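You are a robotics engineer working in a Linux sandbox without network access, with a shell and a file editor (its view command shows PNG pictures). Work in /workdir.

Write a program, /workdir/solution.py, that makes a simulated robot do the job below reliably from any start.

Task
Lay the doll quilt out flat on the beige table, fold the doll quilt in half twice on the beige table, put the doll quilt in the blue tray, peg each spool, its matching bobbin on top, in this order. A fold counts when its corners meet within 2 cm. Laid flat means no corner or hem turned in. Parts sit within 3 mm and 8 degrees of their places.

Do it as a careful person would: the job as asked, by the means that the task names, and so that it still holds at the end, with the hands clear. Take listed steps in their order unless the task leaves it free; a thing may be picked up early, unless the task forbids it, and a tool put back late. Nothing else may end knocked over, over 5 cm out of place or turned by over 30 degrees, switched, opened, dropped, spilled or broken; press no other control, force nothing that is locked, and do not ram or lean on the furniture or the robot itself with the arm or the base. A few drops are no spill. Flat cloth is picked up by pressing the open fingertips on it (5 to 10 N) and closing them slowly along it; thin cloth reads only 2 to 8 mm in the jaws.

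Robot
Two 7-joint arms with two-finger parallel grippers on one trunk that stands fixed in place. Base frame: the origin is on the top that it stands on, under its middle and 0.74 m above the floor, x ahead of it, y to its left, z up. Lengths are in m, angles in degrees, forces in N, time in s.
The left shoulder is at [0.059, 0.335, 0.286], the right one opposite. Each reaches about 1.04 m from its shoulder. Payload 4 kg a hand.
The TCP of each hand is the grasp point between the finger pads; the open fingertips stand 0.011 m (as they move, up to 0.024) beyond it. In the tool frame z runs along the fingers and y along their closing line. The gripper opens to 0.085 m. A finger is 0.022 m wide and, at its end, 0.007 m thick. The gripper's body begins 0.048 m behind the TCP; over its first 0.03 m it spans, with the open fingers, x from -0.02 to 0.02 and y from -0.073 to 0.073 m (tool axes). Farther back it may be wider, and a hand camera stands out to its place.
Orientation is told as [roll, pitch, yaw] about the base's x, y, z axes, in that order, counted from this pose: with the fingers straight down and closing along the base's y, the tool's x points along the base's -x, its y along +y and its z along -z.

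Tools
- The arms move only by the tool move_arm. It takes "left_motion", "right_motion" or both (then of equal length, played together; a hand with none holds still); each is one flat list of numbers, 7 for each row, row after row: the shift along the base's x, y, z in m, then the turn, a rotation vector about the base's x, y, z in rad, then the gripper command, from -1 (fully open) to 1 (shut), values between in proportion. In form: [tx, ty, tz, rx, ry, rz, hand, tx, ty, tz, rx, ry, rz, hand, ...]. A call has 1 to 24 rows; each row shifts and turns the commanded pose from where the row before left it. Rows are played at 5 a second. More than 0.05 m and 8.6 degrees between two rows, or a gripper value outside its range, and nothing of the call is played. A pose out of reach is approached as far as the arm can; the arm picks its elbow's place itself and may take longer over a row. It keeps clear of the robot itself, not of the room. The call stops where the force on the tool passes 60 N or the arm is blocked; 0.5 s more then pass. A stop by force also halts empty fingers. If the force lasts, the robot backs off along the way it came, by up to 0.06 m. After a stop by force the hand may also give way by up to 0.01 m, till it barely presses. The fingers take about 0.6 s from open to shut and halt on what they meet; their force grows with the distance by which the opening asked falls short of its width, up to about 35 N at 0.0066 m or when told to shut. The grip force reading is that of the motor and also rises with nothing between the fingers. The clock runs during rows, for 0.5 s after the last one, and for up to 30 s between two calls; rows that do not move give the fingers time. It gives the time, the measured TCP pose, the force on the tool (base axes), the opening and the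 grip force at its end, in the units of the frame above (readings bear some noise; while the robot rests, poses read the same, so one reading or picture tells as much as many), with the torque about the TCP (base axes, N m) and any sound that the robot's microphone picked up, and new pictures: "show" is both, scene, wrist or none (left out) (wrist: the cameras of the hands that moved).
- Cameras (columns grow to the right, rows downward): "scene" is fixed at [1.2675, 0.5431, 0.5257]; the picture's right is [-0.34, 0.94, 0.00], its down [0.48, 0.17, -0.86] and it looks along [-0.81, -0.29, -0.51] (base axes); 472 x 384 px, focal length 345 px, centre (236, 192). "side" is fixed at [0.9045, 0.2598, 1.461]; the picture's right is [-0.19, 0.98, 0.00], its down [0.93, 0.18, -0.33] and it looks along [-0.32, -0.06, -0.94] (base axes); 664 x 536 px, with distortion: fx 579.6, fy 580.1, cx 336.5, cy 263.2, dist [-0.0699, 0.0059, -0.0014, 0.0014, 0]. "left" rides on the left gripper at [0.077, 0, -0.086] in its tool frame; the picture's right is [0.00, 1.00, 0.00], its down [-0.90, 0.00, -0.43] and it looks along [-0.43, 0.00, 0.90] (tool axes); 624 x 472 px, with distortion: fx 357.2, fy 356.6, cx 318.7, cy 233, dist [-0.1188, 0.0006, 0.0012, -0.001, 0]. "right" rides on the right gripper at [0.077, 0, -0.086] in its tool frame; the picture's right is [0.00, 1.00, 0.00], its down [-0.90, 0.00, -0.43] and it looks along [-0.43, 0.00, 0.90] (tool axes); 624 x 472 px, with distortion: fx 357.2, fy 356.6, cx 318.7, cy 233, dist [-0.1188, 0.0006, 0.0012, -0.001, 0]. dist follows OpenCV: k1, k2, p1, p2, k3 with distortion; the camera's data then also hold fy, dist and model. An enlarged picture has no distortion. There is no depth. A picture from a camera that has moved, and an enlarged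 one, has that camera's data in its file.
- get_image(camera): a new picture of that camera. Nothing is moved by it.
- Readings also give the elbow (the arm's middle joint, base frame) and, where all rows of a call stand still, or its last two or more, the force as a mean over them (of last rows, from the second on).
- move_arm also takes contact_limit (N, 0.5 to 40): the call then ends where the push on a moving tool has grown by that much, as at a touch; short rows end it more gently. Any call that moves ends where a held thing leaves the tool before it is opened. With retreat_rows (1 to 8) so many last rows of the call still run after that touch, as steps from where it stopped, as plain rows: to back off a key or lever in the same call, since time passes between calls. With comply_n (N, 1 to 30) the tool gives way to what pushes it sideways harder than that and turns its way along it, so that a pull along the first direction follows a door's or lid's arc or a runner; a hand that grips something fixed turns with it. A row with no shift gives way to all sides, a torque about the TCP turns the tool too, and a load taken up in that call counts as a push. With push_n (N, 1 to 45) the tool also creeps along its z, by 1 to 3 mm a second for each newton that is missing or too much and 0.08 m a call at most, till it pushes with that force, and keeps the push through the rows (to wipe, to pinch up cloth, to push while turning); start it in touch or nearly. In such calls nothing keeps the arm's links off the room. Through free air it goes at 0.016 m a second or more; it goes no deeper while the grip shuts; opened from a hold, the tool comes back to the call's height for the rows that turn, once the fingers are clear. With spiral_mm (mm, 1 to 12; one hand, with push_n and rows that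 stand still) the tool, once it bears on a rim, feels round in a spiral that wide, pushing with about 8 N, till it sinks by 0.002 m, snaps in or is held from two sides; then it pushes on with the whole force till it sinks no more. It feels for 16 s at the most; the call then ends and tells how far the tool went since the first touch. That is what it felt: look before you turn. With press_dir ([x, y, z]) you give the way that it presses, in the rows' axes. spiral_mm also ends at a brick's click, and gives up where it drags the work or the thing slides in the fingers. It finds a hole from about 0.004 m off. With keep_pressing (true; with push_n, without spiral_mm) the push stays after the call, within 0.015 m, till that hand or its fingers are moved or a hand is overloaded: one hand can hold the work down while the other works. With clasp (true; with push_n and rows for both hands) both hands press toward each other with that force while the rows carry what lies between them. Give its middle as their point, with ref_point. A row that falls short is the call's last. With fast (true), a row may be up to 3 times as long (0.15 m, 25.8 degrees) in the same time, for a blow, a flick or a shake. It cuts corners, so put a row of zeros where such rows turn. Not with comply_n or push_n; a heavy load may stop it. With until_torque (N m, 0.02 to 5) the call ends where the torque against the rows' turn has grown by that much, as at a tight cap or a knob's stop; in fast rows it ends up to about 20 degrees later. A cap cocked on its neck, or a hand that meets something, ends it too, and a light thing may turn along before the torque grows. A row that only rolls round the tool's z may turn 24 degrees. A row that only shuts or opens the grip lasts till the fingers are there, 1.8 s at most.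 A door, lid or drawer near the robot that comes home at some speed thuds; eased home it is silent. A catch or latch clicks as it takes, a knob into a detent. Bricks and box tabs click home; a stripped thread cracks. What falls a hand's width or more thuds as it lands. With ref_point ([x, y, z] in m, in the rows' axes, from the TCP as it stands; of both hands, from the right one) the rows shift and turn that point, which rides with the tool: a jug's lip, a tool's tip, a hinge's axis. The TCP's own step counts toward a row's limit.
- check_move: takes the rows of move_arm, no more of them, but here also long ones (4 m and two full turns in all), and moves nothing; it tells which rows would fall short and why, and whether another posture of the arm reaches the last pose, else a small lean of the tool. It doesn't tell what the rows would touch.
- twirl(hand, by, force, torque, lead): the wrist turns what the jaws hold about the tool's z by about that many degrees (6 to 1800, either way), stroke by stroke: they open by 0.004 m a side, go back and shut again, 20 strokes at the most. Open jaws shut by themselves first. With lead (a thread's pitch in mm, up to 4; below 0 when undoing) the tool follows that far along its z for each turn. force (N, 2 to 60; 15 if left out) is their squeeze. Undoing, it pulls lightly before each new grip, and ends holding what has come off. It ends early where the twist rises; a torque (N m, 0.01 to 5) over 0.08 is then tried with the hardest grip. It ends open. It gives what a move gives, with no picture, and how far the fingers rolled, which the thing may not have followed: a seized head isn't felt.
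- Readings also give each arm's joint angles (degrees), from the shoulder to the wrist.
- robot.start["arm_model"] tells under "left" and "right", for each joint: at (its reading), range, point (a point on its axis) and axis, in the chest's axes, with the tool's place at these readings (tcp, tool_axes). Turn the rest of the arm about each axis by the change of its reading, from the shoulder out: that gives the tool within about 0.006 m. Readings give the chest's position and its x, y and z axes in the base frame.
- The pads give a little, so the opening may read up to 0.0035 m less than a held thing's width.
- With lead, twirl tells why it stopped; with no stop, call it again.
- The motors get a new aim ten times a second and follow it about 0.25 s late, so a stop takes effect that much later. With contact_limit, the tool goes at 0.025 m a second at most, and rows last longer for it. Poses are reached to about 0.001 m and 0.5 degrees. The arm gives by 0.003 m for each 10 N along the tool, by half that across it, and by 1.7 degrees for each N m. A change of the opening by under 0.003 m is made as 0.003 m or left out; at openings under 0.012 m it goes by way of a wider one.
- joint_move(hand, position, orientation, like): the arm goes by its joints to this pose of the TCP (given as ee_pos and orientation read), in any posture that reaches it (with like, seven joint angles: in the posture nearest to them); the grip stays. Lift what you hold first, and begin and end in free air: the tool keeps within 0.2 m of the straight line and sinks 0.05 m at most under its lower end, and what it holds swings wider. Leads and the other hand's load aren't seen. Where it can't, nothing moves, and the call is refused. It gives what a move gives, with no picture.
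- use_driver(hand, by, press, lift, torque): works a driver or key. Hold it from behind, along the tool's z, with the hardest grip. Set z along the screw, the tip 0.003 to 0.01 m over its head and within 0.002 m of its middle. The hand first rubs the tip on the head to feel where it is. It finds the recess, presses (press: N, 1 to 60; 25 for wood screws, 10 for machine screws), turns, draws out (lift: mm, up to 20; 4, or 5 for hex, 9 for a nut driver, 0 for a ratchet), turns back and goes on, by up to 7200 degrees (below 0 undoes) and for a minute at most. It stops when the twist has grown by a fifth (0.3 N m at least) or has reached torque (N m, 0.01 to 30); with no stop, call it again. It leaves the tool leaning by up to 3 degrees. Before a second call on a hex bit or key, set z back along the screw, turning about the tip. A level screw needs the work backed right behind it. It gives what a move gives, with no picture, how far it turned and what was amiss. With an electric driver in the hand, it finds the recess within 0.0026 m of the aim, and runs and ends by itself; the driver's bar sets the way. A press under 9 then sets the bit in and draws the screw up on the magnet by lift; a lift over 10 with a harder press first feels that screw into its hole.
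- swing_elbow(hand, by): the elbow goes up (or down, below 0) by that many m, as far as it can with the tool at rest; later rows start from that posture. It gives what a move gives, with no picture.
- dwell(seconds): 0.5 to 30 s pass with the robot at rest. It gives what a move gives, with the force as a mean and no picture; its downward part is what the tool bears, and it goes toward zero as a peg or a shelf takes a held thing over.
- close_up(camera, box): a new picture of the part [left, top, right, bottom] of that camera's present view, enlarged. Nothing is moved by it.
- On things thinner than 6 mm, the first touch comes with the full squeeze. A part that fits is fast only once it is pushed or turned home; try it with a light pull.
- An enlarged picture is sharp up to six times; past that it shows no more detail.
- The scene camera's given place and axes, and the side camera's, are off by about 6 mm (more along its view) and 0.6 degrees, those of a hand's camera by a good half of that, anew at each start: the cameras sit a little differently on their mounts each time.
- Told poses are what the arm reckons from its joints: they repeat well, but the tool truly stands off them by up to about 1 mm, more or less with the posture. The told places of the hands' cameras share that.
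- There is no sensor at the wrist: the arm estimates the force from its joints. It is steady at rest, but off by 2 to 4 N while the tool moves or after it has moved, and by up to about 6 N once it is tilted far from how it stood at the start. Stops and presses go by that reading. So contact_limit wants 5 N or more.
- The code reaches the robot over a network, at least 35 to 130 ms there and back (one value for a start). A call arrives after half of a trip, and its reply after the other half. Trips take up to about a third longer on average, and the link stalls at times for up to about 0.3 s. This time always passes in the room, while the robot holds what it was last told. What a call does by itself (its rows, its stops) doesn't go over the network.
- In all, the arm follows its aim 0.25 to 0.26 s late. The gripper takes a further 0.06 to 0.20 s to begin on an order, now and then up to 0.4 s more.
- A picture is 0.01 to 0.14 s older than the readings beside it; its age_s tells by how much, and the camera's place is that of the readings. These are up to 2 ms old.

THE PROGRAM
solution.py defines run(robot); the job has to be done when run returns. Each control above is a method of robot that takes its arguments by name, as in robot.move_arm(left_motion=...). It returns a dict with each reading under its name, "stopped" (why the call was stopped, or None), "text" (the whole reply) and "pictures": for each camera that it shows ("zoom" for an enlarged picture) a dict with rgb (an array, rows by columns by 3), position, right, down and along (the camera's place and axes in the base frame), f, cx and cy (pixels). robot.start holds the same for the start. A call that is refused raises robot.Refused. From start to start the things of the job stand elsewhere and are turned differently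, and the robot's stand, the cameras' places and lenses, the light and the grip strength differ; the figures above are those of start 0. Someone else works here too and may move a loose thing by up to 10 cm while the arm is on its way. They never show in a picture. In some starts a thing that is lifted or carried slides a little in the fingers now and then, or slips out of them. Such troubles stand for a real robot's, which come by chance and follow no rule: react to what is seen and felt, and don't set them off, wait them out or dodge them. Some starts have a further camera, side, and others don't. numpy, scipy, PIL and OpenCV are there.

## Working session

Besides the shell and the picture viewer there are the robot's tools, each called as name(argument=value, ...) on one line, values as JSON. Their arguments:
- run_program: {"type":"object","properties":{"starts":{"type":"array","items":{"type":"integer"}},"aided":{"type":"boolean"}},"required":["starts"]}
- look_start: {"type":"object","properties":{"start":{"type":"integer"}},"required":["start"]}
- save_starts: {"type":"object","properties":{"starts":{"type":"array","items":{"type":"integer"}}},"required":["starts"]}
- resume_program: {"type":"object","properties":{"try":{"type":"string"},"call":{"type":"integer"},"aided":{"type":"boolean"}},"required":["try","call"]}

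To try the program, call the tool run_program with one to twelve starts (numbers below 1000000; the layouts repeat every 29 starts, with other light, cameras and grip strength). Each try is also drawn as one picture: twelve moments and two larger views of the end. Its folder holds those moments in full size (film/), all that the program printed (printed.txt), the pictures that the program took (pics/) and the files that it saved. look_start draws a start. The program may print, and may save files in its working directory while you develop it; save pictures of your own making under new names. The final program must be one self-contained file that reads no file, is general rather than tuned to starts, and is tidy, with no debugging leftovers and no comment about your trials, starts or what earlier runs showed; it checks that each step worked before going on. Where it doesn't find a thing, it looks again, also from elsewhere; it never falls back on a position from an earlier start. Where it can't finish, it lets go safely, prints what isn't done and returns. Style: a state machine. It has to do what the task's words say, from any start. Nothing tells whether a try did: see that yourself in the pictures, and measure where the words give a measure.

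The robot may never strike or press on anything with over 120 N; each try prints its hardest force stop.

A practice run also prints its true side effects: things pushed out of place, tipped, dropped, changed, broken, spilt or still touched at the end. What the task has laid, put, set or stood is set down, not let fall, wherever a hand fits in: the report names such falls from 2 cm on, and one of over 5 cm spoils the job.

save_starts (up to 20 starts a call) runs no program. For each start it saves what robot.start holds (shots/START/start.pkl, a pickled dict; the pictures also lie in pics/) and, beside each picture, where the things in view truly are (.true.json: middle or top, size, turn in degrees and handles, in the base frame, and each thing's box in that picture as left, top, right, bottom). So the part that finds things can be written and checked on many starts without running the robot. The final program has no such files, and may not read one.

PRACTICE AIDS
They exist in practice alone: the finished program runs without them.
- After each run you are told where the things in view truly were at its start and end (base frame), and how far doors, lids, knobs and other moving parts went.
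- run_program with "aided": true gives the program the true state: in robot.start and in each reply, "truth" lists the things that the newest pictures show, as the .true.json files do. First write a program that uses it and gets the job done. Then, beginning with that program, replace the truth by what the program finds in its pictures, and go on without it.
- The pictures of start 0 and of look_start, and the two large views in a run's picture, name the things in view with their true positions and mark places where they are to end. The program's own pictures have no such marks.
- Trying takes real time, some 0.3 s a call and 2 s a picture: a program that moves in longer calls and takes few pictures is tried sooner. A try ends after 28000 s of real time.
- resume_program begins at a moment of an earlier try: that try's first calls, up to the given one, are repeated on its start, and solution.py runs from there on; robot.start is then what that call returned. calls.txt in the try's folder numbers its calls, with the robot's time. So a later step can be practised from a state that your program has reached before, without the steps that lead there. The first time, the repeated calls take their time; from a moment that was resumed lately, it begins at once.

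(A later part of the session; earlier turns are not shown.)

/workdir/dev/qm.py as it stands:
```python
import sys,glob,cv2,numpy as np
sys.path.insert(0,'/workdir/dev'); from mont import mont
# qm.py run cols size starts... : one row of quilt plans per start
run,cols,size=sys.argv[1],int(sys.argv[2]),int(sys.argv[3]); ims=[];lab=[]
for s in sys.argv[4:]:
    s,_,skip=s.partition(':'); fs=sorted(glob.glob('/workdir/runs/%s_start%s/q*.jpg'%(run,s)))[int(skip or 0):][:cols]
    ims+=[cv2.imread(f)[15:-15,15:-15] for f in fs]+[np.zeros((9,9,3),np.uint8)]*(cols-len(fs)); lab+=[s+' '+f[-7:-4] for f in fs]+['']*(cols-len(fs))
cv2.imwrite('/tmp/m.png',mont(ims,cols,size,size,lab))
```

run_program(starts=[53,90,94,96,97,99,71,72,73,78,79,81], aided=true)

```text
start 53: the program ran to its end; ended at 936 s after 531 calls; force stops 0; side effects: none; picture: runs/083_start53/film.png
truly, at the start (base frame, m): doll quilt middle [0.547, 0.454, 0.021], its own corners [[0.601, 0.43, 0.001], [0.555, 0.366, 0.001], [0.457, 0.561, 0.001], [0.615, 0.584, 0.006]], 27% lying open; beige table top [0.172, 0.082, 0.0], turned 45.0 degrees; basket top [0.201, -0.145, 0.004], turned 57.0 degrees; peg stand middle [0.682, 0.363, 0.042], turned 27.0 degrees; teal quilting spool middle [0.559, 0.261, 0.022], turned -93.0 degrees; teal bobbin middle [0.717, 0.176, 0.014], turned -17.0 degrees; orange quilting spool middle [0.772, 0.291, 0.03], turned 43.0 degrees; orange bobbin middle [0.778, 0.223, 0.014], turned 43.0 degrees; blue tray middle [0.201, -0.145, 0.02], turned 57.0 degrees
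truly, at the end (base frame, m): doll quilt middle [0.2, -0.138, 0.007], its own corners [[0.088, -0.15, 0.008], [0.088, -0.151, 0.009], [0.092, -0.148, 0.015], [0.091, -0.149, 0.006]], 26% lying open; beige table top [0.172, 0.082, 0.0], turned 45.0 degrees; basket top [0.201, -0.145, 0.004], turned 57.0 degrees; peg stand middle [0.68, 0.362, 0.042], turned 25.0 degrees; teal quilting spool middle [0.711, 0.376, 0.043], turned -82.0 degrees; teal bobbin middle [0.711, 0.376, 0.071], turned 4.0 degrees; orange quilting spool middle [0.649, 0.348, 0.043], turned 44.0 degrees; orange bobbin middle [0.649, 0.348, 0.071], turned 51.0 degrees; blue tray middle [0.201, -0.145, 0.02], turned 57.0 degrees

start 90: the program ran to its end; ended at 369 s after 228 calls; force stops 0; side effects: none; picture: runs/083_start90/film.png
truly, at the start (base frame, m): doll quilt middle [0.556, 0.447, 0.018], its own corners [[0.602, 0.45, 0.001], [0.617, 0.371, 0.001], [0.421, 0.398, 0.001], [0.503, 0.602, 0.001]], 33% lying open; beige table top [0.172, 0.082, 0.0], turned 45.0 degrees; basket top [0.268, -0.142, 0.004], turned 47.0 degrees; peg stand middle [0.683, 0.322, 0.042], turned 47.0 degrees; teal quilting spool middle [0.73, 0.183, 0.03], turned 53.0 degrees; teal bobbin middle [0.792, 0.423, 0.006], turned -108.0 degrees; orange quilting spool middle [0.779, 0.28, 0.03], turned 44.0 degrees; orange bobbin middle [0.786, 0.212, 0.014], turned 44.0 degrees; blue tray middle [0.268, -0.142, 0.02], turned 47.0 degrees
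truly, at the end (base frame, m): doll quilt middle [0.268, -0.137, 0.01], its own corners [[0.157, -0.139, 0.006], [0.168, -0.141, 0.011], [0.16, -0.138, 0.005], [0.16, -0.145, 0.006]], 23% lying open; beige table top [0.172, 0.082, 0.0], turned 45.0 degrees; basket top [0.268, -0.142, 0.004], turned 47.0 degrees; peg stand middle [0.584, 0.312, 0.042], turned 70.0 degrees; teal quilting spool middle [0.595, 0.344, 0.043], turned 98.0 degrees; teal bobbin middle [0.595, 0.343, 0.071], turned -100.0 degrees; orange quilting spool middle [0.571, 0.28, 0.043], turned 55.0 degrees; orange bobbin middle [0.572, 0.279, 0.071], turned -4.0 degrees; blue tray middle [0.268, -0.142, 0.02], turned 47.0 degrees
peg the spools and bobbins: the orange bobbin isn't in the hand

start 94: the program ran to its end; ended at 726 s after 432 calls; force stops 0; side effects: none; picture: runs/083_start94/film.png
truly, at the start (base frame, m): doll quilt middle [0.512, 0.44, 0.022], its own corners [[0.539, 0.43, 0.005], [0.549, 0.35, 0.001], [0.412, 0.477, 0.001], [0.537, 0.59, 0.001]], 28% lying open; beige table top [0.172, 0.082, 0.0], turned 45.0 degrees; basket top [0.238, -0.106, 0.004], turned 60.0 degrees; peg stand middle [0.673, 0.329, 0.042], turned 56.0 degrees; teal quilting spool middle [0.821, 0.175, 0.022], turned -26.0 degrees; teal bobbin middle [0.678, 0.473, 0.006], turned -171.0 degrees; orange quilting spool middle [0.779, 0.289, 0.03], turned 45.0 degrees; orange bobbin middle [0.787, 0.221, 0.014], turned 45.0 degrees; blue tray middle [0.238, -0.106, 0.02], turned 60.0 degrees
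truly, at the end (base frame, m): doll quilt middle [0.248, -0.103, 0.007], its own corners [[0.141, -0.141, 0.007], [0.142, -0.143, 0.01], [0.145, -0.138, 0.011], [0.146, -0.139, 0.006]], 26% lying open; beige table top [0.172, 0.082, 0.0], turned 45.0 degrees; basket top [0.238, -0.106, 0.004], turned 60.0 degrees; peg stand middle [0.67, 0.327, 0.042], turned 56.0 degrees; teal quilting spool middle [0.689, 0.355, 0.043], turned 39.0 degrees; teal bobbin middle [0.689, 0.355, 0.071], turned 178.0 degrees; orange quilting spool middle [0.651, 0.299, 0.043], turned 56.0 degrees; orange bobbin middle [0.651, 0.299, 0.071], turned 52.0 degrees; blue tray middle [0.238, -0.106, 0.02], turned 60.0 degrees

start 96: the program ran to its end; ended at 386 s after 222 calls; force stops 0; side effects: none; picture: runs/083_start96/film.png
truly, at the start (base frame, m): doll quilt middle [0.567, 0.51, 0.017], its own corners [[0.605, 0.537, 0.001], [0.624, 0.43, 0.001], [0.422, 0.529, 0.001], [0.551, 0.659, 0.002]], 27% lying open; beige table top [0.172, 0.082, 0.0], turned 45.0 degrees; basket top [0.211, -0.131, 0.004], turned 77.0 degrees; peg stand middle [0.634, 0.337, 0.042], turned 59.0 degrees; teal quilting spool middle [0.751, 0.199, 0.03], turned 72.0 degrees; teal bobbin middle [0.732, 0.279, 0.014], turned 52.0 degrees; orange quilting spool middle [0.778, 0.296, 0.03], turned 48.0 degrees; orange bobbin middle [0.79, 0.229, 0.014], turned 48.0 degrees; blue tray middle [0.211, -0.131, 0.02], turned 77.0 degrees
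truly, at the end (base frame, m): doll quilt middle [0.215, -0.128, 0.006], its own corners [[0.117, -0.188, 0.007], [0.126, -0.18, 0.01], [0.117, -0.182, 0.005], [0.116, -0.188, 0.006]], 27% lying open; beige table top [0.172, 0.082, 0.0], turned 45.0 degrees; basket top [0.211, -0.131, 0.004], turned 77.0 degrees; peg stand middle [0.633, 0.336, 0.042], turned 60.0 degrees; teal quilting spool middle [0.65, 0.366, 0.043], turned 107.0 degrees; teal bobbin middle [0.65, 0.365, 0.071], turned 60.0 degrees; orange quilting spool middle [0.615, 0.306, 0.043], turned 68.0 degrees; orange bobbin middle [0.616, 0.306, 0.071], turned 34.0 degrees; blue tray middle [0.211, -0.131, 0.02], turned 77.0 degrees

start 97: the program ran to its end; ended at 77 s after 45 calls; force stops 0; side effects: none; picture: runs/083_start97/film.png
truly, at the start (base frame, m): doll quilt middle [0.511, 0.469, 0.02], its own corners [[0.557, 0.476, 0.001], [0.53, 0.386, 0.001], [0.4, 0.525, 0.001], [0.517, 0.623, 0.002]], 26% lying open; beige table top [0.172, 0.082, 0.0], turned 45.0 degrees; basket top [0.199, -0.154, 0.004], turned 40.0 degrees; peg stand middle [0.635, 0.337, 0.042], turned 38.0 degrees; teal quilting spool middle [0.738, 0.18, 0.03], turned 142.0 degrees; teal bobbin middle [0.718, 0.247, 0.014], turned 46.0 degrees; orange quilting spool middle [0.774, 0.284, 0.03], turned 40.0 degrees; orange bobbin middle [0.777, 0.215, 0.014], turned 40.0 degrees; blue tray middle [0.199, -0.154, 0.02], turned 40.0 degrees
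truly, at the end (base frame, m): doll quilt middle [0.407, 0.296, 0.014], its own corners [[0.519, 0.391, 0.001], [0.512, 0.323, 0.001], [0.254, 0.215, 0.001], [0.268, 0.392, 0.002]], 38% lying open; beige table top [0.172, 0.082, 0.0], turned 45.0 degrees; basket top [0.199, -0.154, 0.004], turned 40.0 degrees; peg stand middle [0.635, 0.337, 0.042], turned 38.0 degrees; teal quilting spool middle [0.738, 0.18, 0.03], turned 142.0 degrees; teal bobbin middle [0.718, 0.247, 0.014], turned 46.0 degrees; orange quilting spool middle [0.774, 0.284, 0.03], turned 40.0 degrees; orange bobbin middle [0.777, 0.215, 0.014], turned 40.0 degrees; peg stand parts board middle [0.776, 0.25, 0.004], turned 40.0 degrees; blue tray middle [0.199, -0.154, 0.02], turned 40.0 degrees; cone stand base middle [0.466, 0.305, -0.227], turned 135.0 degrees
lay the quilt out flat: the left hand falls short
lay the quilt out flat: the left hand falls short
lay the quilt out flat: the left hand falls short
lay the quilt out flat: the left hand falls short
lay the quilt out flat: the left hand falls short
lay the quilt out flat: the left hand falls short
lay the quilt out flat: the left hand falls short
lay the quilt out flat: the left hand falls short
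lay the quilt out flat: the left hand falls short
lay the quilt out flat: the left hand falls short
lay the quilt out flat: the left hand falls short
lay the quilt out flat: the left hand falls short
lay the quilt out flat: the left hand falls short
lay the quilt out flat: the left hand falls short
lay the quilt out flat: the left hand falls short
lay the quilt out flat: the left hand falls short
lay the quilt out flat: the left hand falls short
lay the quilt out flat: the left hand falls short
lay the quilt out flat: the left hand falls short
lay the quilt out flat: the left hand falls short
lay the quilt out flat: the left hand falls short
Not done: lay the quilt out flat; fold the quilt in half; fold the quilt in half again; put the quilt in the tray; see that the quilt lies folded in the tray; peg the spools and bobbins; see that the spools and bobbins sit on their pegs

start 99: the program ran to its end; ended at 478 s after 278 calls; force stops 0; side effects: none; picture: runs/083_start99/film.png
truly, at the start (base frame, m): doll quilt middle [0.541, 0.455, 0.018], its own corners [[0.588, 0.464, 0.001], [0.579, 0.374, 0.001], [0.405, 0.494, 0.001], [0.566, 0.604, 0.001]], 26% lying open; beige table top [0.172, 0.082, 0.0], turned 45.0 degrees; basket top [0.211, -0.12, 0.004], turned 29.0 degrees; peg stand middle [0.692, 0.341, 0.042], turned 56.0 degrees; teal quilting spool middle [0.718, 0.194, 0.03], turned -154.0 degrees; teal bobbin middle [0.899, 0.252, 0.006], turned -33.0 degrees; orange quilting spool middle [0.779, 0.289, 0.03], turned 45.0 degrees; orange bobbin middle [0.787, 0.221, 0.014], turned 45.0 degrees; blue tray middle [0.211, -0.12, 0.02], turned 29.0 degrees
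truly, at the end (base frame, m): doll quilt middle [0.208, -0.112, 0.012], its own corners [[0.109, -0.078, 0.008], [0.113, -0.088, 0.005], [0.105, -0.079, 0.005], [0.106, -0.078, 0.005]], 24% lying open; beige table top [0.172, 0.082, 0.0], turned 45.0 degrees; basket top [0.211, -0.12, 0.004], turned 29.0 degrees; peg stand middle [0.686, 0.342, 0.042], turned 60.0 degrees; teal quilting spool middle [0.703, 0.372, 0.043], turned -128.0 degrees; teal bobbin middle [0.703, 0.371, 0.071], turned 24.0 degrees; orange quilting spool middle [0.669, 0.313, 0.043], turned 61.0 degrees; orange bobbin middle [0.669, 0.313, 0.071], turned 30.0 degrees; blue tray middle [0.211, -0.12, 0.02], turned 29.0 degrees

start 71: the program ran to its end; ended at 388 s after 206 calls; force stops 0; side effects: none; picture: runs/083_start71/film.png
truly, at the start (base frame, m): doll quilt middle [0.503, 0.514, 0.017], its own corners [[0.537, 0.526, 0.001], [0.531, 0.442, 0.001], [0.372, 0.6, 0.001], [0.54, 0.656, 0.001]], 28% lying open; beige table top [0.172, 0.082, 0.0], turned 45.0 degrees; basket top [0.206, -0.147, 0.004], turned 24.0 degrees; peg stand middle [0.668, 0.347, 0.042], turned 54.0 degrees; teal quilting spool middle [0.77, 0.444, 0.022], turned -152.0 degrees; teal bobbin middle [0.769, 0.169, 0.014], turned 176.0 degrees; orange quilting spool middle [0.779, 0.284, 0.03], turned 45.0 degrees; orange bobbin middle [0.787, 0.217, 0.014], turned 45.0 degrees; blue tray middle [0.206, -0.147, 0.02], turned 24.0 degrees
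truly, at the end (base frame, m): doll quilt middle [0.211, -0.143, 0.008], its own corners [[0.106, -0.097, 0.007], [0.117, -0.098, 0.008], [0.11, -0.105, 0.005], [0.11, -0.105, 0.006]], 26% lying open; beige table top [0.172, 0.082, 0.0], turned 45.0 degrees; basket top [0.206, -0.147, 0.004], turned 24.0 degrees; peg stand middle [0.676, 0.351, 0.042], turned 48.0 degrees; teal quilting spool middle [0.698, 0.377, 0.043], turned -157.0 degrees; teal bobbin middle [0.698, 0.376, 0.071], turned -169.0 degrees; orange quilting spool middle [0.653, 0.326, 0.043], turned 40.0 degrees; orange bobbin middle [0.653, 0.326, 0.071], turned 54.0 degrees; blue tray middle [0.206, -0.147, 0.02], turned 24.0 degrees

start 72: the program ran to its end; ended at 627 s after 322 calls; force stops 0; side effects: none; picture: runs/083_start72/film.png
truly, at the start (base frame, m): doll quilt middle [0.559, 0.443, 0.014], its own corners [[0.596, 0.449, 0.005], [0.581, 0.383, 0.0], [0.456, 0.534, 0.002], [0.597, 0.6, 0.002]], 33% lying open; beige table top [0.172, 0.082, 0.0], turned 45.0 degrees; basket top [0.21, -0.179, 0.004], turned 38.0 degrees; peg stand middle [0.679, 0.375, 0.042], turned 44.0 degrees; teal quilting spool middle [0.794, 0.43, 0.022], turned -116.0 degrees; teal bobbin middle [0.518, 0.189, 0.006], turned 177.0 degrees; orange quilting spool middle [0.782, 0.286, 0.03], turned 41.0 degrees; orange bobbin middle [0.786, 0.218, 0.014], turned 41.0 degrees; blue tray middle [0.21, -0.179, 0.02], turned 38.0 degrees
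truly, at the end (base frame, m): doll quilt middle [0.409, 0.196, 0.001], its own corners [[0.641, 0.201, 0.001], [0.409, 0.408, 0.015], [0.171, 0.19, 0.001], [0.411, -0.038, 0.001]], 100% lying open; beige table top [0.172, 0.082, 0.0], turned 45.0 degrees; basket top [0.21, -0.179, 0.004], turned 38.0 degrees; peg stand middle [0.679, 0.375, 0.042], turned 44.0 degrees; teal quilting spool middle [0.794, 0.43, 0.022], turned -116.0 degrees; teal bobbin middle [0.721, 0.23, 0.014], turned -175.0 degrees; orange quilting spool middle [0.782, 0.286, 0.03], turned 41.0 degrees; orange bobbin middle [0.786, 0.218, 0.014], turned 41.0 degrees; blue tray middle [0.21, -0.179, 0.02], turned 38.0 degrees
Not done: lay the quilt out flat; fold the quilt in half; fold the quilt in half again; put the quilt in the tray; see that the quilt lies folded in the tray; peg the spools and bobbins; see that the spools and bobbins sit on their pegs

start 73: the program ran to its end; ended at 384 s after 233 calls; force stops 0; side effects: none; picture: runs/083_start73/film.png
truly, at the start (base frame, m): doll quilt middle [0.578, 0.502, 0.02], its own corners [[0.608, 0.521, 0.002], [0.643, 0.465, 0.001], [0.44, 0.515, 0.001], [0.516, 0.639, 0.001]], 25% lying open; beige table top [0.172, 0.082, 0.0], turned 45.0 degrees; basket top [0.184, -0.154, 0.004], turned 44.0 degrees; peg stand middle [0.693, 0.372, 0.042], turned 47.0 degrees; teal quilting spool middle [0.735, 0.264, 0.03], turned -43.0 degrees; teal bobbin middle [0.672, 0.091, 0.006], turned -157.0 degrees; orange quilting spool middle [0.789, 0.29, 0.03], turned 49.0 degrees; orange bobbin middle [0.802, 0.223, 0.014], turned 49.0 degrees; blue tray middle [0.184, -0.154, 0.02], turned 44.0 degrees
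truly, at the end (base frame, m): doll quilt middle [0.19, -0.149, 0.006], its own corners [[0.075, -0.142, 0.008], [0.086, -0.142, 0.01], [0.078, -0.14, 0.005], [0.076, -0.146, 0.007]], 26% lying open; beige table top [0.172, 0.082, 0.0], turned 45.0 degrees; basket top [0.184, -0.154, 0.004], turned 44.0 degrees; peg stand middle [0.691, 0.371, 0.042], turned 47.0 degrees; teal quilting spool middle [0.714, 0.395, 0.043], turned -31.0 degrees; teal bobbin middle [0.714, 0.395, 0.071], turned -140.0 degrees; orange quilting spool middle [0.667, 0.346, 0.043], turned 53.0 degrees; orange bobbin middle [0.668, 0.345, 0.071], turned 59.0 degrees; blue tray middle [0.184, -0.154, 0.02], turned 44.0 degrees

start 78: the program ran to its end; ended at 420 s after 231 calls; force stops 0; side effects: none; picture: runs/083_start78/film.png
truly, at the start (base frame, m): doll quilt middle [0.526, 0.493, 0.018], its own corners [[0.582, 0.489, 0.001], [0.545, 0.416, 0.001], [0.432, 0.588, 0.001], [0.579, 0.635, 0.001]], 25% lying open; beige table top [0.172, 0.082, 0.0], turned 45.0 degrees; basket top [0.212, -0.129, 0.004], turned 48.0 degrees; peg stand middle [0.69, 0.338, 0.042], turned 44.0 degrees; teal quilting spool middle [0.903, 0.335, 0.022], turned 125.0 degrees; teal bobbin middle [0.667, 0.422, 0.006], turned 155.0 degrees; orange quilting spool middle [0.779, 0.289, 0.03], turned 45.0 degrees; orange bobbin middle [0.787, 0.221, 0.014], turned 45.0 degrees; blue tray middle [0.212, -0.129, 0.02], turned 48.0 degrees
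truly, at the end (base frame, m): doll quilt middle [0.217, -0.115, 0.009], its own corners [[0.114, -0.105, 0.011], [0.123, -0.1, 0.011], [0.101, -0.111, 0.005], [0.109, -0.101, 0.016]], 26% lying open; beige table top [0.172, 0.082, 0.0], turned 45.0 degrees; basket top [0.212, -0.129, 0.004], turned 48.0 degrees; peg stand middle [0.69, 0.337, 0.042], turned 44.0 degrees; teal quilting spool middle [0.715, 0.361, 0.043], turned 47.0 degrees; teal bobbin middle [0.715, 0.361, 0.071], turned 159.0 degrees; orange quilting spool middle [0.666, 0.314, 0.043], turned 47.0 degrees; orange bobbin middle [0.666, 0.314, 0.071], turned 52.0 degrees; blue tray middle [0.212, -0.129, 0.02], turned 48.0 degrees

start 79: the program ran to its end; ended at 861 s after 490 calls; force stops 0; side effects: none; picture: runs/083_start79/film.png
truly, at the start (base frame, m): doll quilt middle [0.564, 0.502, 0.02], its own corners [[0.619, 0.502, 0.001], [0.565, 0.43, 0.001], [0.47, 0.591, 0.001], [0.628, 0.642, 0.001]], 28% lying open; beige table top [0.172, 0.082, 0.0], turned 45.0 degrees; basket top [0.276, -0.148, 0.004], turned 61.0 degrees; peg stand middle [0.671, 0.341, 0.042], turned 23.0 degrees; teal quilting spool middle [0.779, 0.136, 0.022], turned 115.0 degrees; teal bobbin middle [0.603, 0.099, 0.006], turned 50.0 degrees; orange quilting spool middle [0.779, 0.289, 0.03], turned 45.0 degrees; orange bobbin middle [0.787, 0.221, 0.014], turned 45.0 degrees; blue tray middle [0.276, -0.148, 0.02], turned 61.0 degrees
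truly, at the end (base frame, m): doll quilt middle [0.278, -0.144, 0.013], its own corners [[0.175, -0.182, 0.005], [0.207, -0.151, 0.022], [0.178, -0.175, 0.006], [0.18, -0.184, 0.006]], 23% lying open; beige table top [0.172, 0.082, 0.0], turned 45.0 degrees; basket top [0.276, -0.148, 0.004], turned 61.0 degrees; peg stand middle [0.672, 0.341, 0.042], turned 23.0 degrees; teal quilting spool middle [0.703, 0.354, 0.043], turned 151.0 degrees; teal bobbin middle [0.703, 0.354, 0.071], turned 74.0 degrees; orange quilting spool middle [0.641, 0.328, 0.043], turned 47.0 degrees; orange bobbin middle [0.641, 0.328, 0.071], turned -2.0 degrees; blue tray middle [0.276, -0.148, 0.02], turned 61.0 degrees
clear the work area: the teal bobbin isn't in the hand
peg the spools and bobbins: the orange bobbin isn't in the hand

start 81: the program ran to its end; ended at 585 s after 339 calls; force stops 0; side effects: none; picture: runs/083_start81/film.png
truly, at the start (base frame, m): doll quilt middle [0.528, 0.452, 0.019], its own corners [[0.562, 0.46, 0.001], [0.578, 0.383, 0.001], [0.394, 0.448, 0.001], [0.484, 0.609, 0.001]], 31% lying open; beige table top [0.172, 0.082, 0.0], turned 45.0 degrees; basket top [0.254, -0.142, 0.004], turned 28.0 degrees; peg stand middle [0.678, 0.351, 0.042], turned 36.0 degrees; teal quilting spool middle [0.473, 0.231, 0.022], turned -85.0 degrees; teal bobbin middle [0.759, 0.156, 0.01], turned 28.0 degrees; orange quilting spool middle [0.789, 0.306, 0.03], turned 41.0 degrees; orange bobbin middle [0.793, 0.238, 0.014], turned 41.0 degrees; blue tray middle [0.254, -0.142, 0.02], turned 28.0 degrees
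truly, at the end (base frame, m): doll quilt middle [0.427, 0.217, 0.004], its own corners [[0.23, 0.189, 0.001], [0.441, 0.412, 0.006], [0.634, 0.222, 0.001], [0.432, -0.008, 0.008]], 76% lying open; beige table top [0.172, 0.082, 0.0], turned 45.0 degrees; basket top [0.254, -0.142, 0.004], turned 28.0 degrees; peg stand middle [0.678, 0.351, 0.042], turned 36.0 degrees; teal quilting spool middle [0.72, 0.25, 0.03], turned -79.0 degrees; teal bobbin middle [0.759, 0.156, 0.01], turned 28.0 degrees; orange quilting spool middle [0.789, 0.306, 0.03], turned 41.0 degrees; orange bobbin middle [0.793, 0.238, 0.014], turned 41.0 degrees; blue tray middle [0.254, -0.142, 0.02], turned 28.0 degrees
lay the quilt out flat: the right hand has no cloth
Not done: lay the quilt out flat; fold the quilt in half; fold the quilt in half again; put the quilt in the tray; see that the quilt lies folded in the tray; peg the spools and bobbins; see that the spools and bobbins sit on their pegs
```

```bash
cd /workdir && dev/fl.sh 083 | cut -c1-1100; cut -c1-420 runs/083_start97/log.txt | sed -n 12,45p
```

```text
083_start53: SURVEY@0 CLEAR@9 .26 T .39 L(.282,0.09,stretch) .37 L(.276,1.0,stretch) .71 S .94 W .94 I c9/z8 .95 S .96F I c8/z8 .96F FOLD_ONCE@159 FOLD_TWICE@170 .47 [166x344 29] STOW@189 .25 [172x176 50] .25 D .20 D .25 D .31 L(.303,0.67,lw) .51 L(.206,0.81) .56 L(.291,1.0) .77 S .78 L(.331,1.0) .80 S .80 L(.333,1.0) .82 S .98F I c5/z8 .98F FOLD_ONCE@398 FOLD_TWICE@409 .49 [169x337 11] STOW@428 .24 [169x171 12] CHECK_TRAY@451 .26 [176x172 9] PEG@454 CHECK_PEGS@470 PEG@472 CHECK_PEGS@489 PEG@491 CHECK_PEGS@507 PEG@509 CHECK_PEGS@526 936.3 END real 2485 calls 531
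083_start71: SURVEY@0 CLEAR@7 .27 T .44 L(.279,1.0) .87 S .96F I c4/z3 .97F FOLD_ONCE@74 FOLD_TWICE@85 .49 [168x339 9] STOW@104 .24 [171x168 14] CHECK_TRAY@127 .25 [173x169 11] PEG@130 CHECK_PEGS@147 PEG@149 CHECK_PEGS@165 PEG@167 CHECK_PEGS@183 PEG@185 CHECK_PEGS@201 388.3 END real 1091 calls 206
083_start72: SURVEY@0 CLEAR@7 .31 T .43 L(.269,1.0) .76 S .87 L(.331,1.0,lw,QT) .87 S .89 L(.324,1.0,lw,QT) .92 S .97 W .95 L(.327,1.0,lw,QT) .79 L(.243,1.0) .79 S .90 S .92 W .93 S .95 L(.297,1.0) .80 S .80 L(.326,1.0) .97 S .99 W .99 L(.301,1.0,over,TO) .77 L(.331,1.0) .86 S 626.6 END real 1686 calls 322
083_start73: SURVEY@0 CLEAR@9 .23 T .44 L(.294,1.0) .81 S .96 S .97F I c4/z6 .97F FOLD_ONCE@103 FOLD_TWICE@114 .49 [167x339 11] STOW@133 .25 [172x168 12] CHECK_TRAY@155 .26 [174x172 11] PEG@158 CHECK_PEGS@174 PEG@176 CHECK_PEGS@192 PEG@194 CHECK_PEGS@210 PEG@212 CHECK_PEGS@228 384.3 END real 1014 calls 233
083_start78: SURVEY@0 CLEAR@9 .24 T .41 L(.22,1.0) .72 L(.248,0.97) .83 S .98 W .98F I c9/z10 .98F FOLD_ONCE@101 FOLD_TWICE@112 .49 [168x341 17] STOW@131 .24 [172x167 16] CHECK_TRAY@153 .26 [181x179 25] PEG@156 CHECK_PEGS@172 PEG@174 CHECK_PEGS@190 PEG@192 CHECK_PEGS@208 PEG@210 CHECK_PEGS@226 420.1 END real 1124 calls 231
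083_start79: SURVEY@0 CLEAR@6 <the teal bobbin isn't in the hand> .26 T .37 L(.253,0.91) .84 S .87 L(.33,1.0,lw,QT) .90 S .92 S .93 L(.33,1.0) .77 L(.327,0.78) .64 L(.335,0.04) .80 S .91 S .91 L(.333,1.0) .77 S .78 L(.329,1.0) .72 S .95 W .95 L(.305,1.0,over,TO) .71 L(.323,1.0) .85 S .97 W .97F I c12/z14 .97F FOLD_ONCE@346 FOLD_TWICE@357 .48 [168x343 27] STOW@376 .24 [172x168 38] CHECK_TRAY@398 .23 [178x168 48] PEG@401 CHECK_PEGS@417 PEG@419 <the orange bobbin isn't in the hand> CHECK_PEGS@449 PEG@451 CHECK_PEGS@467 PEG@469 CHECK_PEGS@485 861.3 END real 2141 calls 490
083_start81: SURVEY@0 CLEAR@7 .30 T .48 L(.304,1.0) .72 S .86 L(.331,1.0,lw,QT) .78 L(.249,1.0) .70 S .86 L(.317,1.0,lw,QT) <the right hand has no cloth> .83 S .88 L(.322,1.0,lw,QT) .85 S .86 L(.28,1.0) .78 S .86 L(.298,1.0) .74 S .87 L(.31,1.0) .79 S .86 L(.296,0.98) .75 S .88 S .88 L(.308,1.0) .75 S .87 L(.298,1.0) 585.5 END real 1817 calls 339
083_start90: SURVEY@0 CLEAR@7 .32 T .61 L(.327,1.0) .84 S .97F I c3/z3 .97F FOLD_ONCE@79 FOLD_TWICE@90 .49 [168x336 8] STOW@109 .24 [170x166 11] CHECK_TRAY@131 .24 [174x170 12] PEG@134 CHECK_PEGS@154 PEG@156 <the orange bobbin isn't in the hand> CHECK_PEGS@187 PEG@189 CHECK_PEGS@205 PEG@207 CHECK_PEGS@223 369.3 END real 985 calls 228
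083_start94: SURVEY@0 CLEAR@7 .27 T .40 L(.266,0.93) .77 S .95 I c3/z5 .95 S .96F I c3/z3 .96F FOLD_ONCE@116 FOLD_TWICE@127 .48 [165x344 24] STOW@146 .31 [183x269 238] .31 D .34 L(.34,0.03,stretch) .39 L(.248,1.0,stretch) .58 L(.267,1.0) .82 S .95 I c3/z4 .95 S .96F I c2/z3 .96F FOLD_ONCE@302 FOLD_TWICE@313 .49 [170x334 6] STOW@332 .25 [172x173 9] CHECK_TRAY@354 .26 [175x172 7] PEG@357 CHECK_PEGS@373 PEG@375 CHECK_PEGS@391 PEG@393 CHECK_PEGS@409 PEG@411 CHECK_PEGS@427 726.0 END real 2024 calls 432
083_start96: SURVEY@0 CLEAR@7 .26 T .45 L(.31,1.0) .81 S .95 S .97F I c4/z4 .97F FOLD_ONCE@90 FOLD_TWICE@101 .48 [167x338 10] STOW@121 .24 [170x168 13] CHECK_TRAY@144 .26 [174x173 13] PEG@147 CHECK_PEGS@163 PEG@165 CHECK_PEGS@181 PEG@183 CHECK_PEGS@199 PEG@201 CHECK_PEGS@217 386.4 END real 1069 calls 222
083_start97: SURVEY@0 CLEAR@8 .25 T ELBOW .36 L(.246,1.0) <the left hand falls short> <the left hand falls short> <the left hand falls short> <the left hand falls short> <the left hand falls short> <the left hand falls short> <the left hand falls short> <the left hand falls short> <the left hand falls short> <the left hand falls short> <the left hand falls short> <the left hand falls short> <the left hand falls short> <the left hand falls short> <the left hand falls short> <the left hand falls short> <the left hand falls short> <the left hand falls short> <the left hand falls short> <the left hand falls short> <the left hand falls short> 76.6 END real 172 calls 45
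083_start99: SURVEY@0 CLEAR@9 .25 T .48 L(.313,0.83) .74 S .91 L(.332,1.0,lw,QT) .90 S .95 W .95 I c5/z2 .96 S .98F I c6/z2 .98F FOLD_ONCE@147 FOLD_TWICE@158 .49 [168x340 11] STOW@177 .25 [171x170 8] CHECK_TRAY@199 .23 [176x166 12] PEG@202 CHECK_PEGS@218 PEG@220 CHECK_PEGS@236 PEG@238 CHECK_PEGS@254 PEG@256 CHECK_PEGS@273 478.2 END real 1283 calls 278
  12.1    pic v002_left
  21.0 straighten left [17.3, -1.7, -42.1, 107.2, -2.3, 52.6, 2.8] [33.6, -1.8, -26.5, 107.5, -1.6, 52.5, 1.8] [ 0.      0.0001 -0.0001]
  21.0 mount left [ 0.0023  0.0012 -0.0012]
  21.0    pic v003_left
  21.0 tray [ 0.1983 -0.1528] 130.0 ([0.199, -0.154], 40.0)
  21.0 == CLEAR  real 39 calls 8 j3 [-26.5, -24.9] elbow v 0.208
  21.0 area 0.41242640687119286 -0.18242640687119283 45.0
  21.0 == FLATTEN  real 40 calls 8 j3 [-26.5, -24.9] elbow v 0.208
  26.8 mount left [ 0.0028 -0.     -0.0011]
  26.8    pic v004_left
  26.8 quilt area 0.254 flat False box [0.1646 0.237 ] 32.4 hem 0.63 Q [(730, -57, 1), (648, -102, 1), (654, 88, 1), (806, 75, 2)] open 0.26 top 0.062 pair 153 all 237
  26.8 TOW [0.68707945 0.05649671] 0.0
  29.7    pic v005_left
  29.7 drift [-0.0008 -0.0024] 0.34
  32.4    touch j3 [8, -25] gaps [0.0304, 0.0853] Fz [3.5, 0.7] Q [(730, -57, 1), (648, -102, 1), (656, 92, 1), (806, 75, 2)] open 0.26 top 0.062 pair 151 all 237
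  35.8    slid j3 [9, -25] gaps [0.0304, 0.0853] Fz [5.3, 0.6] Q [(643, -91, 1), (590, -134, 1), (332, -25, 1), (467, 88, 2)] open 0.38 top 0.053 pair 176 all 318
  36.8 == FLATTEN  real 110 calls 16 j3 [22.3, -24.9] elbow v 0.058
  38.8 mount left [ 0.0028  0.0002 -0.002 ]
  38.8    pic v006_left
  41.6    ELBOW v 0.254 [0.3673, 0.4198, 0.3279] [62.2, -10.3, 66.2, 106.5, 13.8, 73.3, -44.3]
  46.6 straighten left [62.2, -10.3, 66.2, 106.5, 13.8, 73.3, -44.3] [-18.1, -1.9, -3.9, 104.9, 2.6, 71.7, -31.4] [ 0.     -0.0001 -0.0003]
  46.6    pic v007_left
  46.6 quilt area 0.367 flat False box [0.2224 0.2699] 84.8 hem 0.51 Q [(643, -91, 1), (590, -134, 1), (332, -28, 1), (467, 88, 2)] open 0.38 top 0.052 pair 178 all 318
  46.6 SPREAD 0.246 1.0   spread [(0.565, -0.063, -7), (0.464, 0.048, 31)]
  54.8    SHORT left [0.5292 0.3495 0.1701] [ 4.44000e-01  3.54000e-01  1.00000e-01  1.77029e+02 -6.99100e+00
  3.63000e-01] [-23.7, 39.5, -37.4, 85.3, 23.7, 70.7, -15.0] time_s: 54.8
left_ee_pos: [0.5292, 0.3495, 0.1701]
left_orientation: [-0.2, -6.9, 177.0]
left_ft_force: [1.5, -2.2, 1.4]
left_moment: [0.29, 0.21, -0.04]
left_finger_gap: 0.05
left_finger_force: 0.1
left_joint angles: [-23.7, 39.5, -37.4, 85.3, 23.7, 70.7, -15.0]
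left_elbow: [0.2999, 0.443, 0.613]
```

```bash
cd /workdir && python3 dev/qm.py 083 9 210 72 81 
```

```text
(no output)
```

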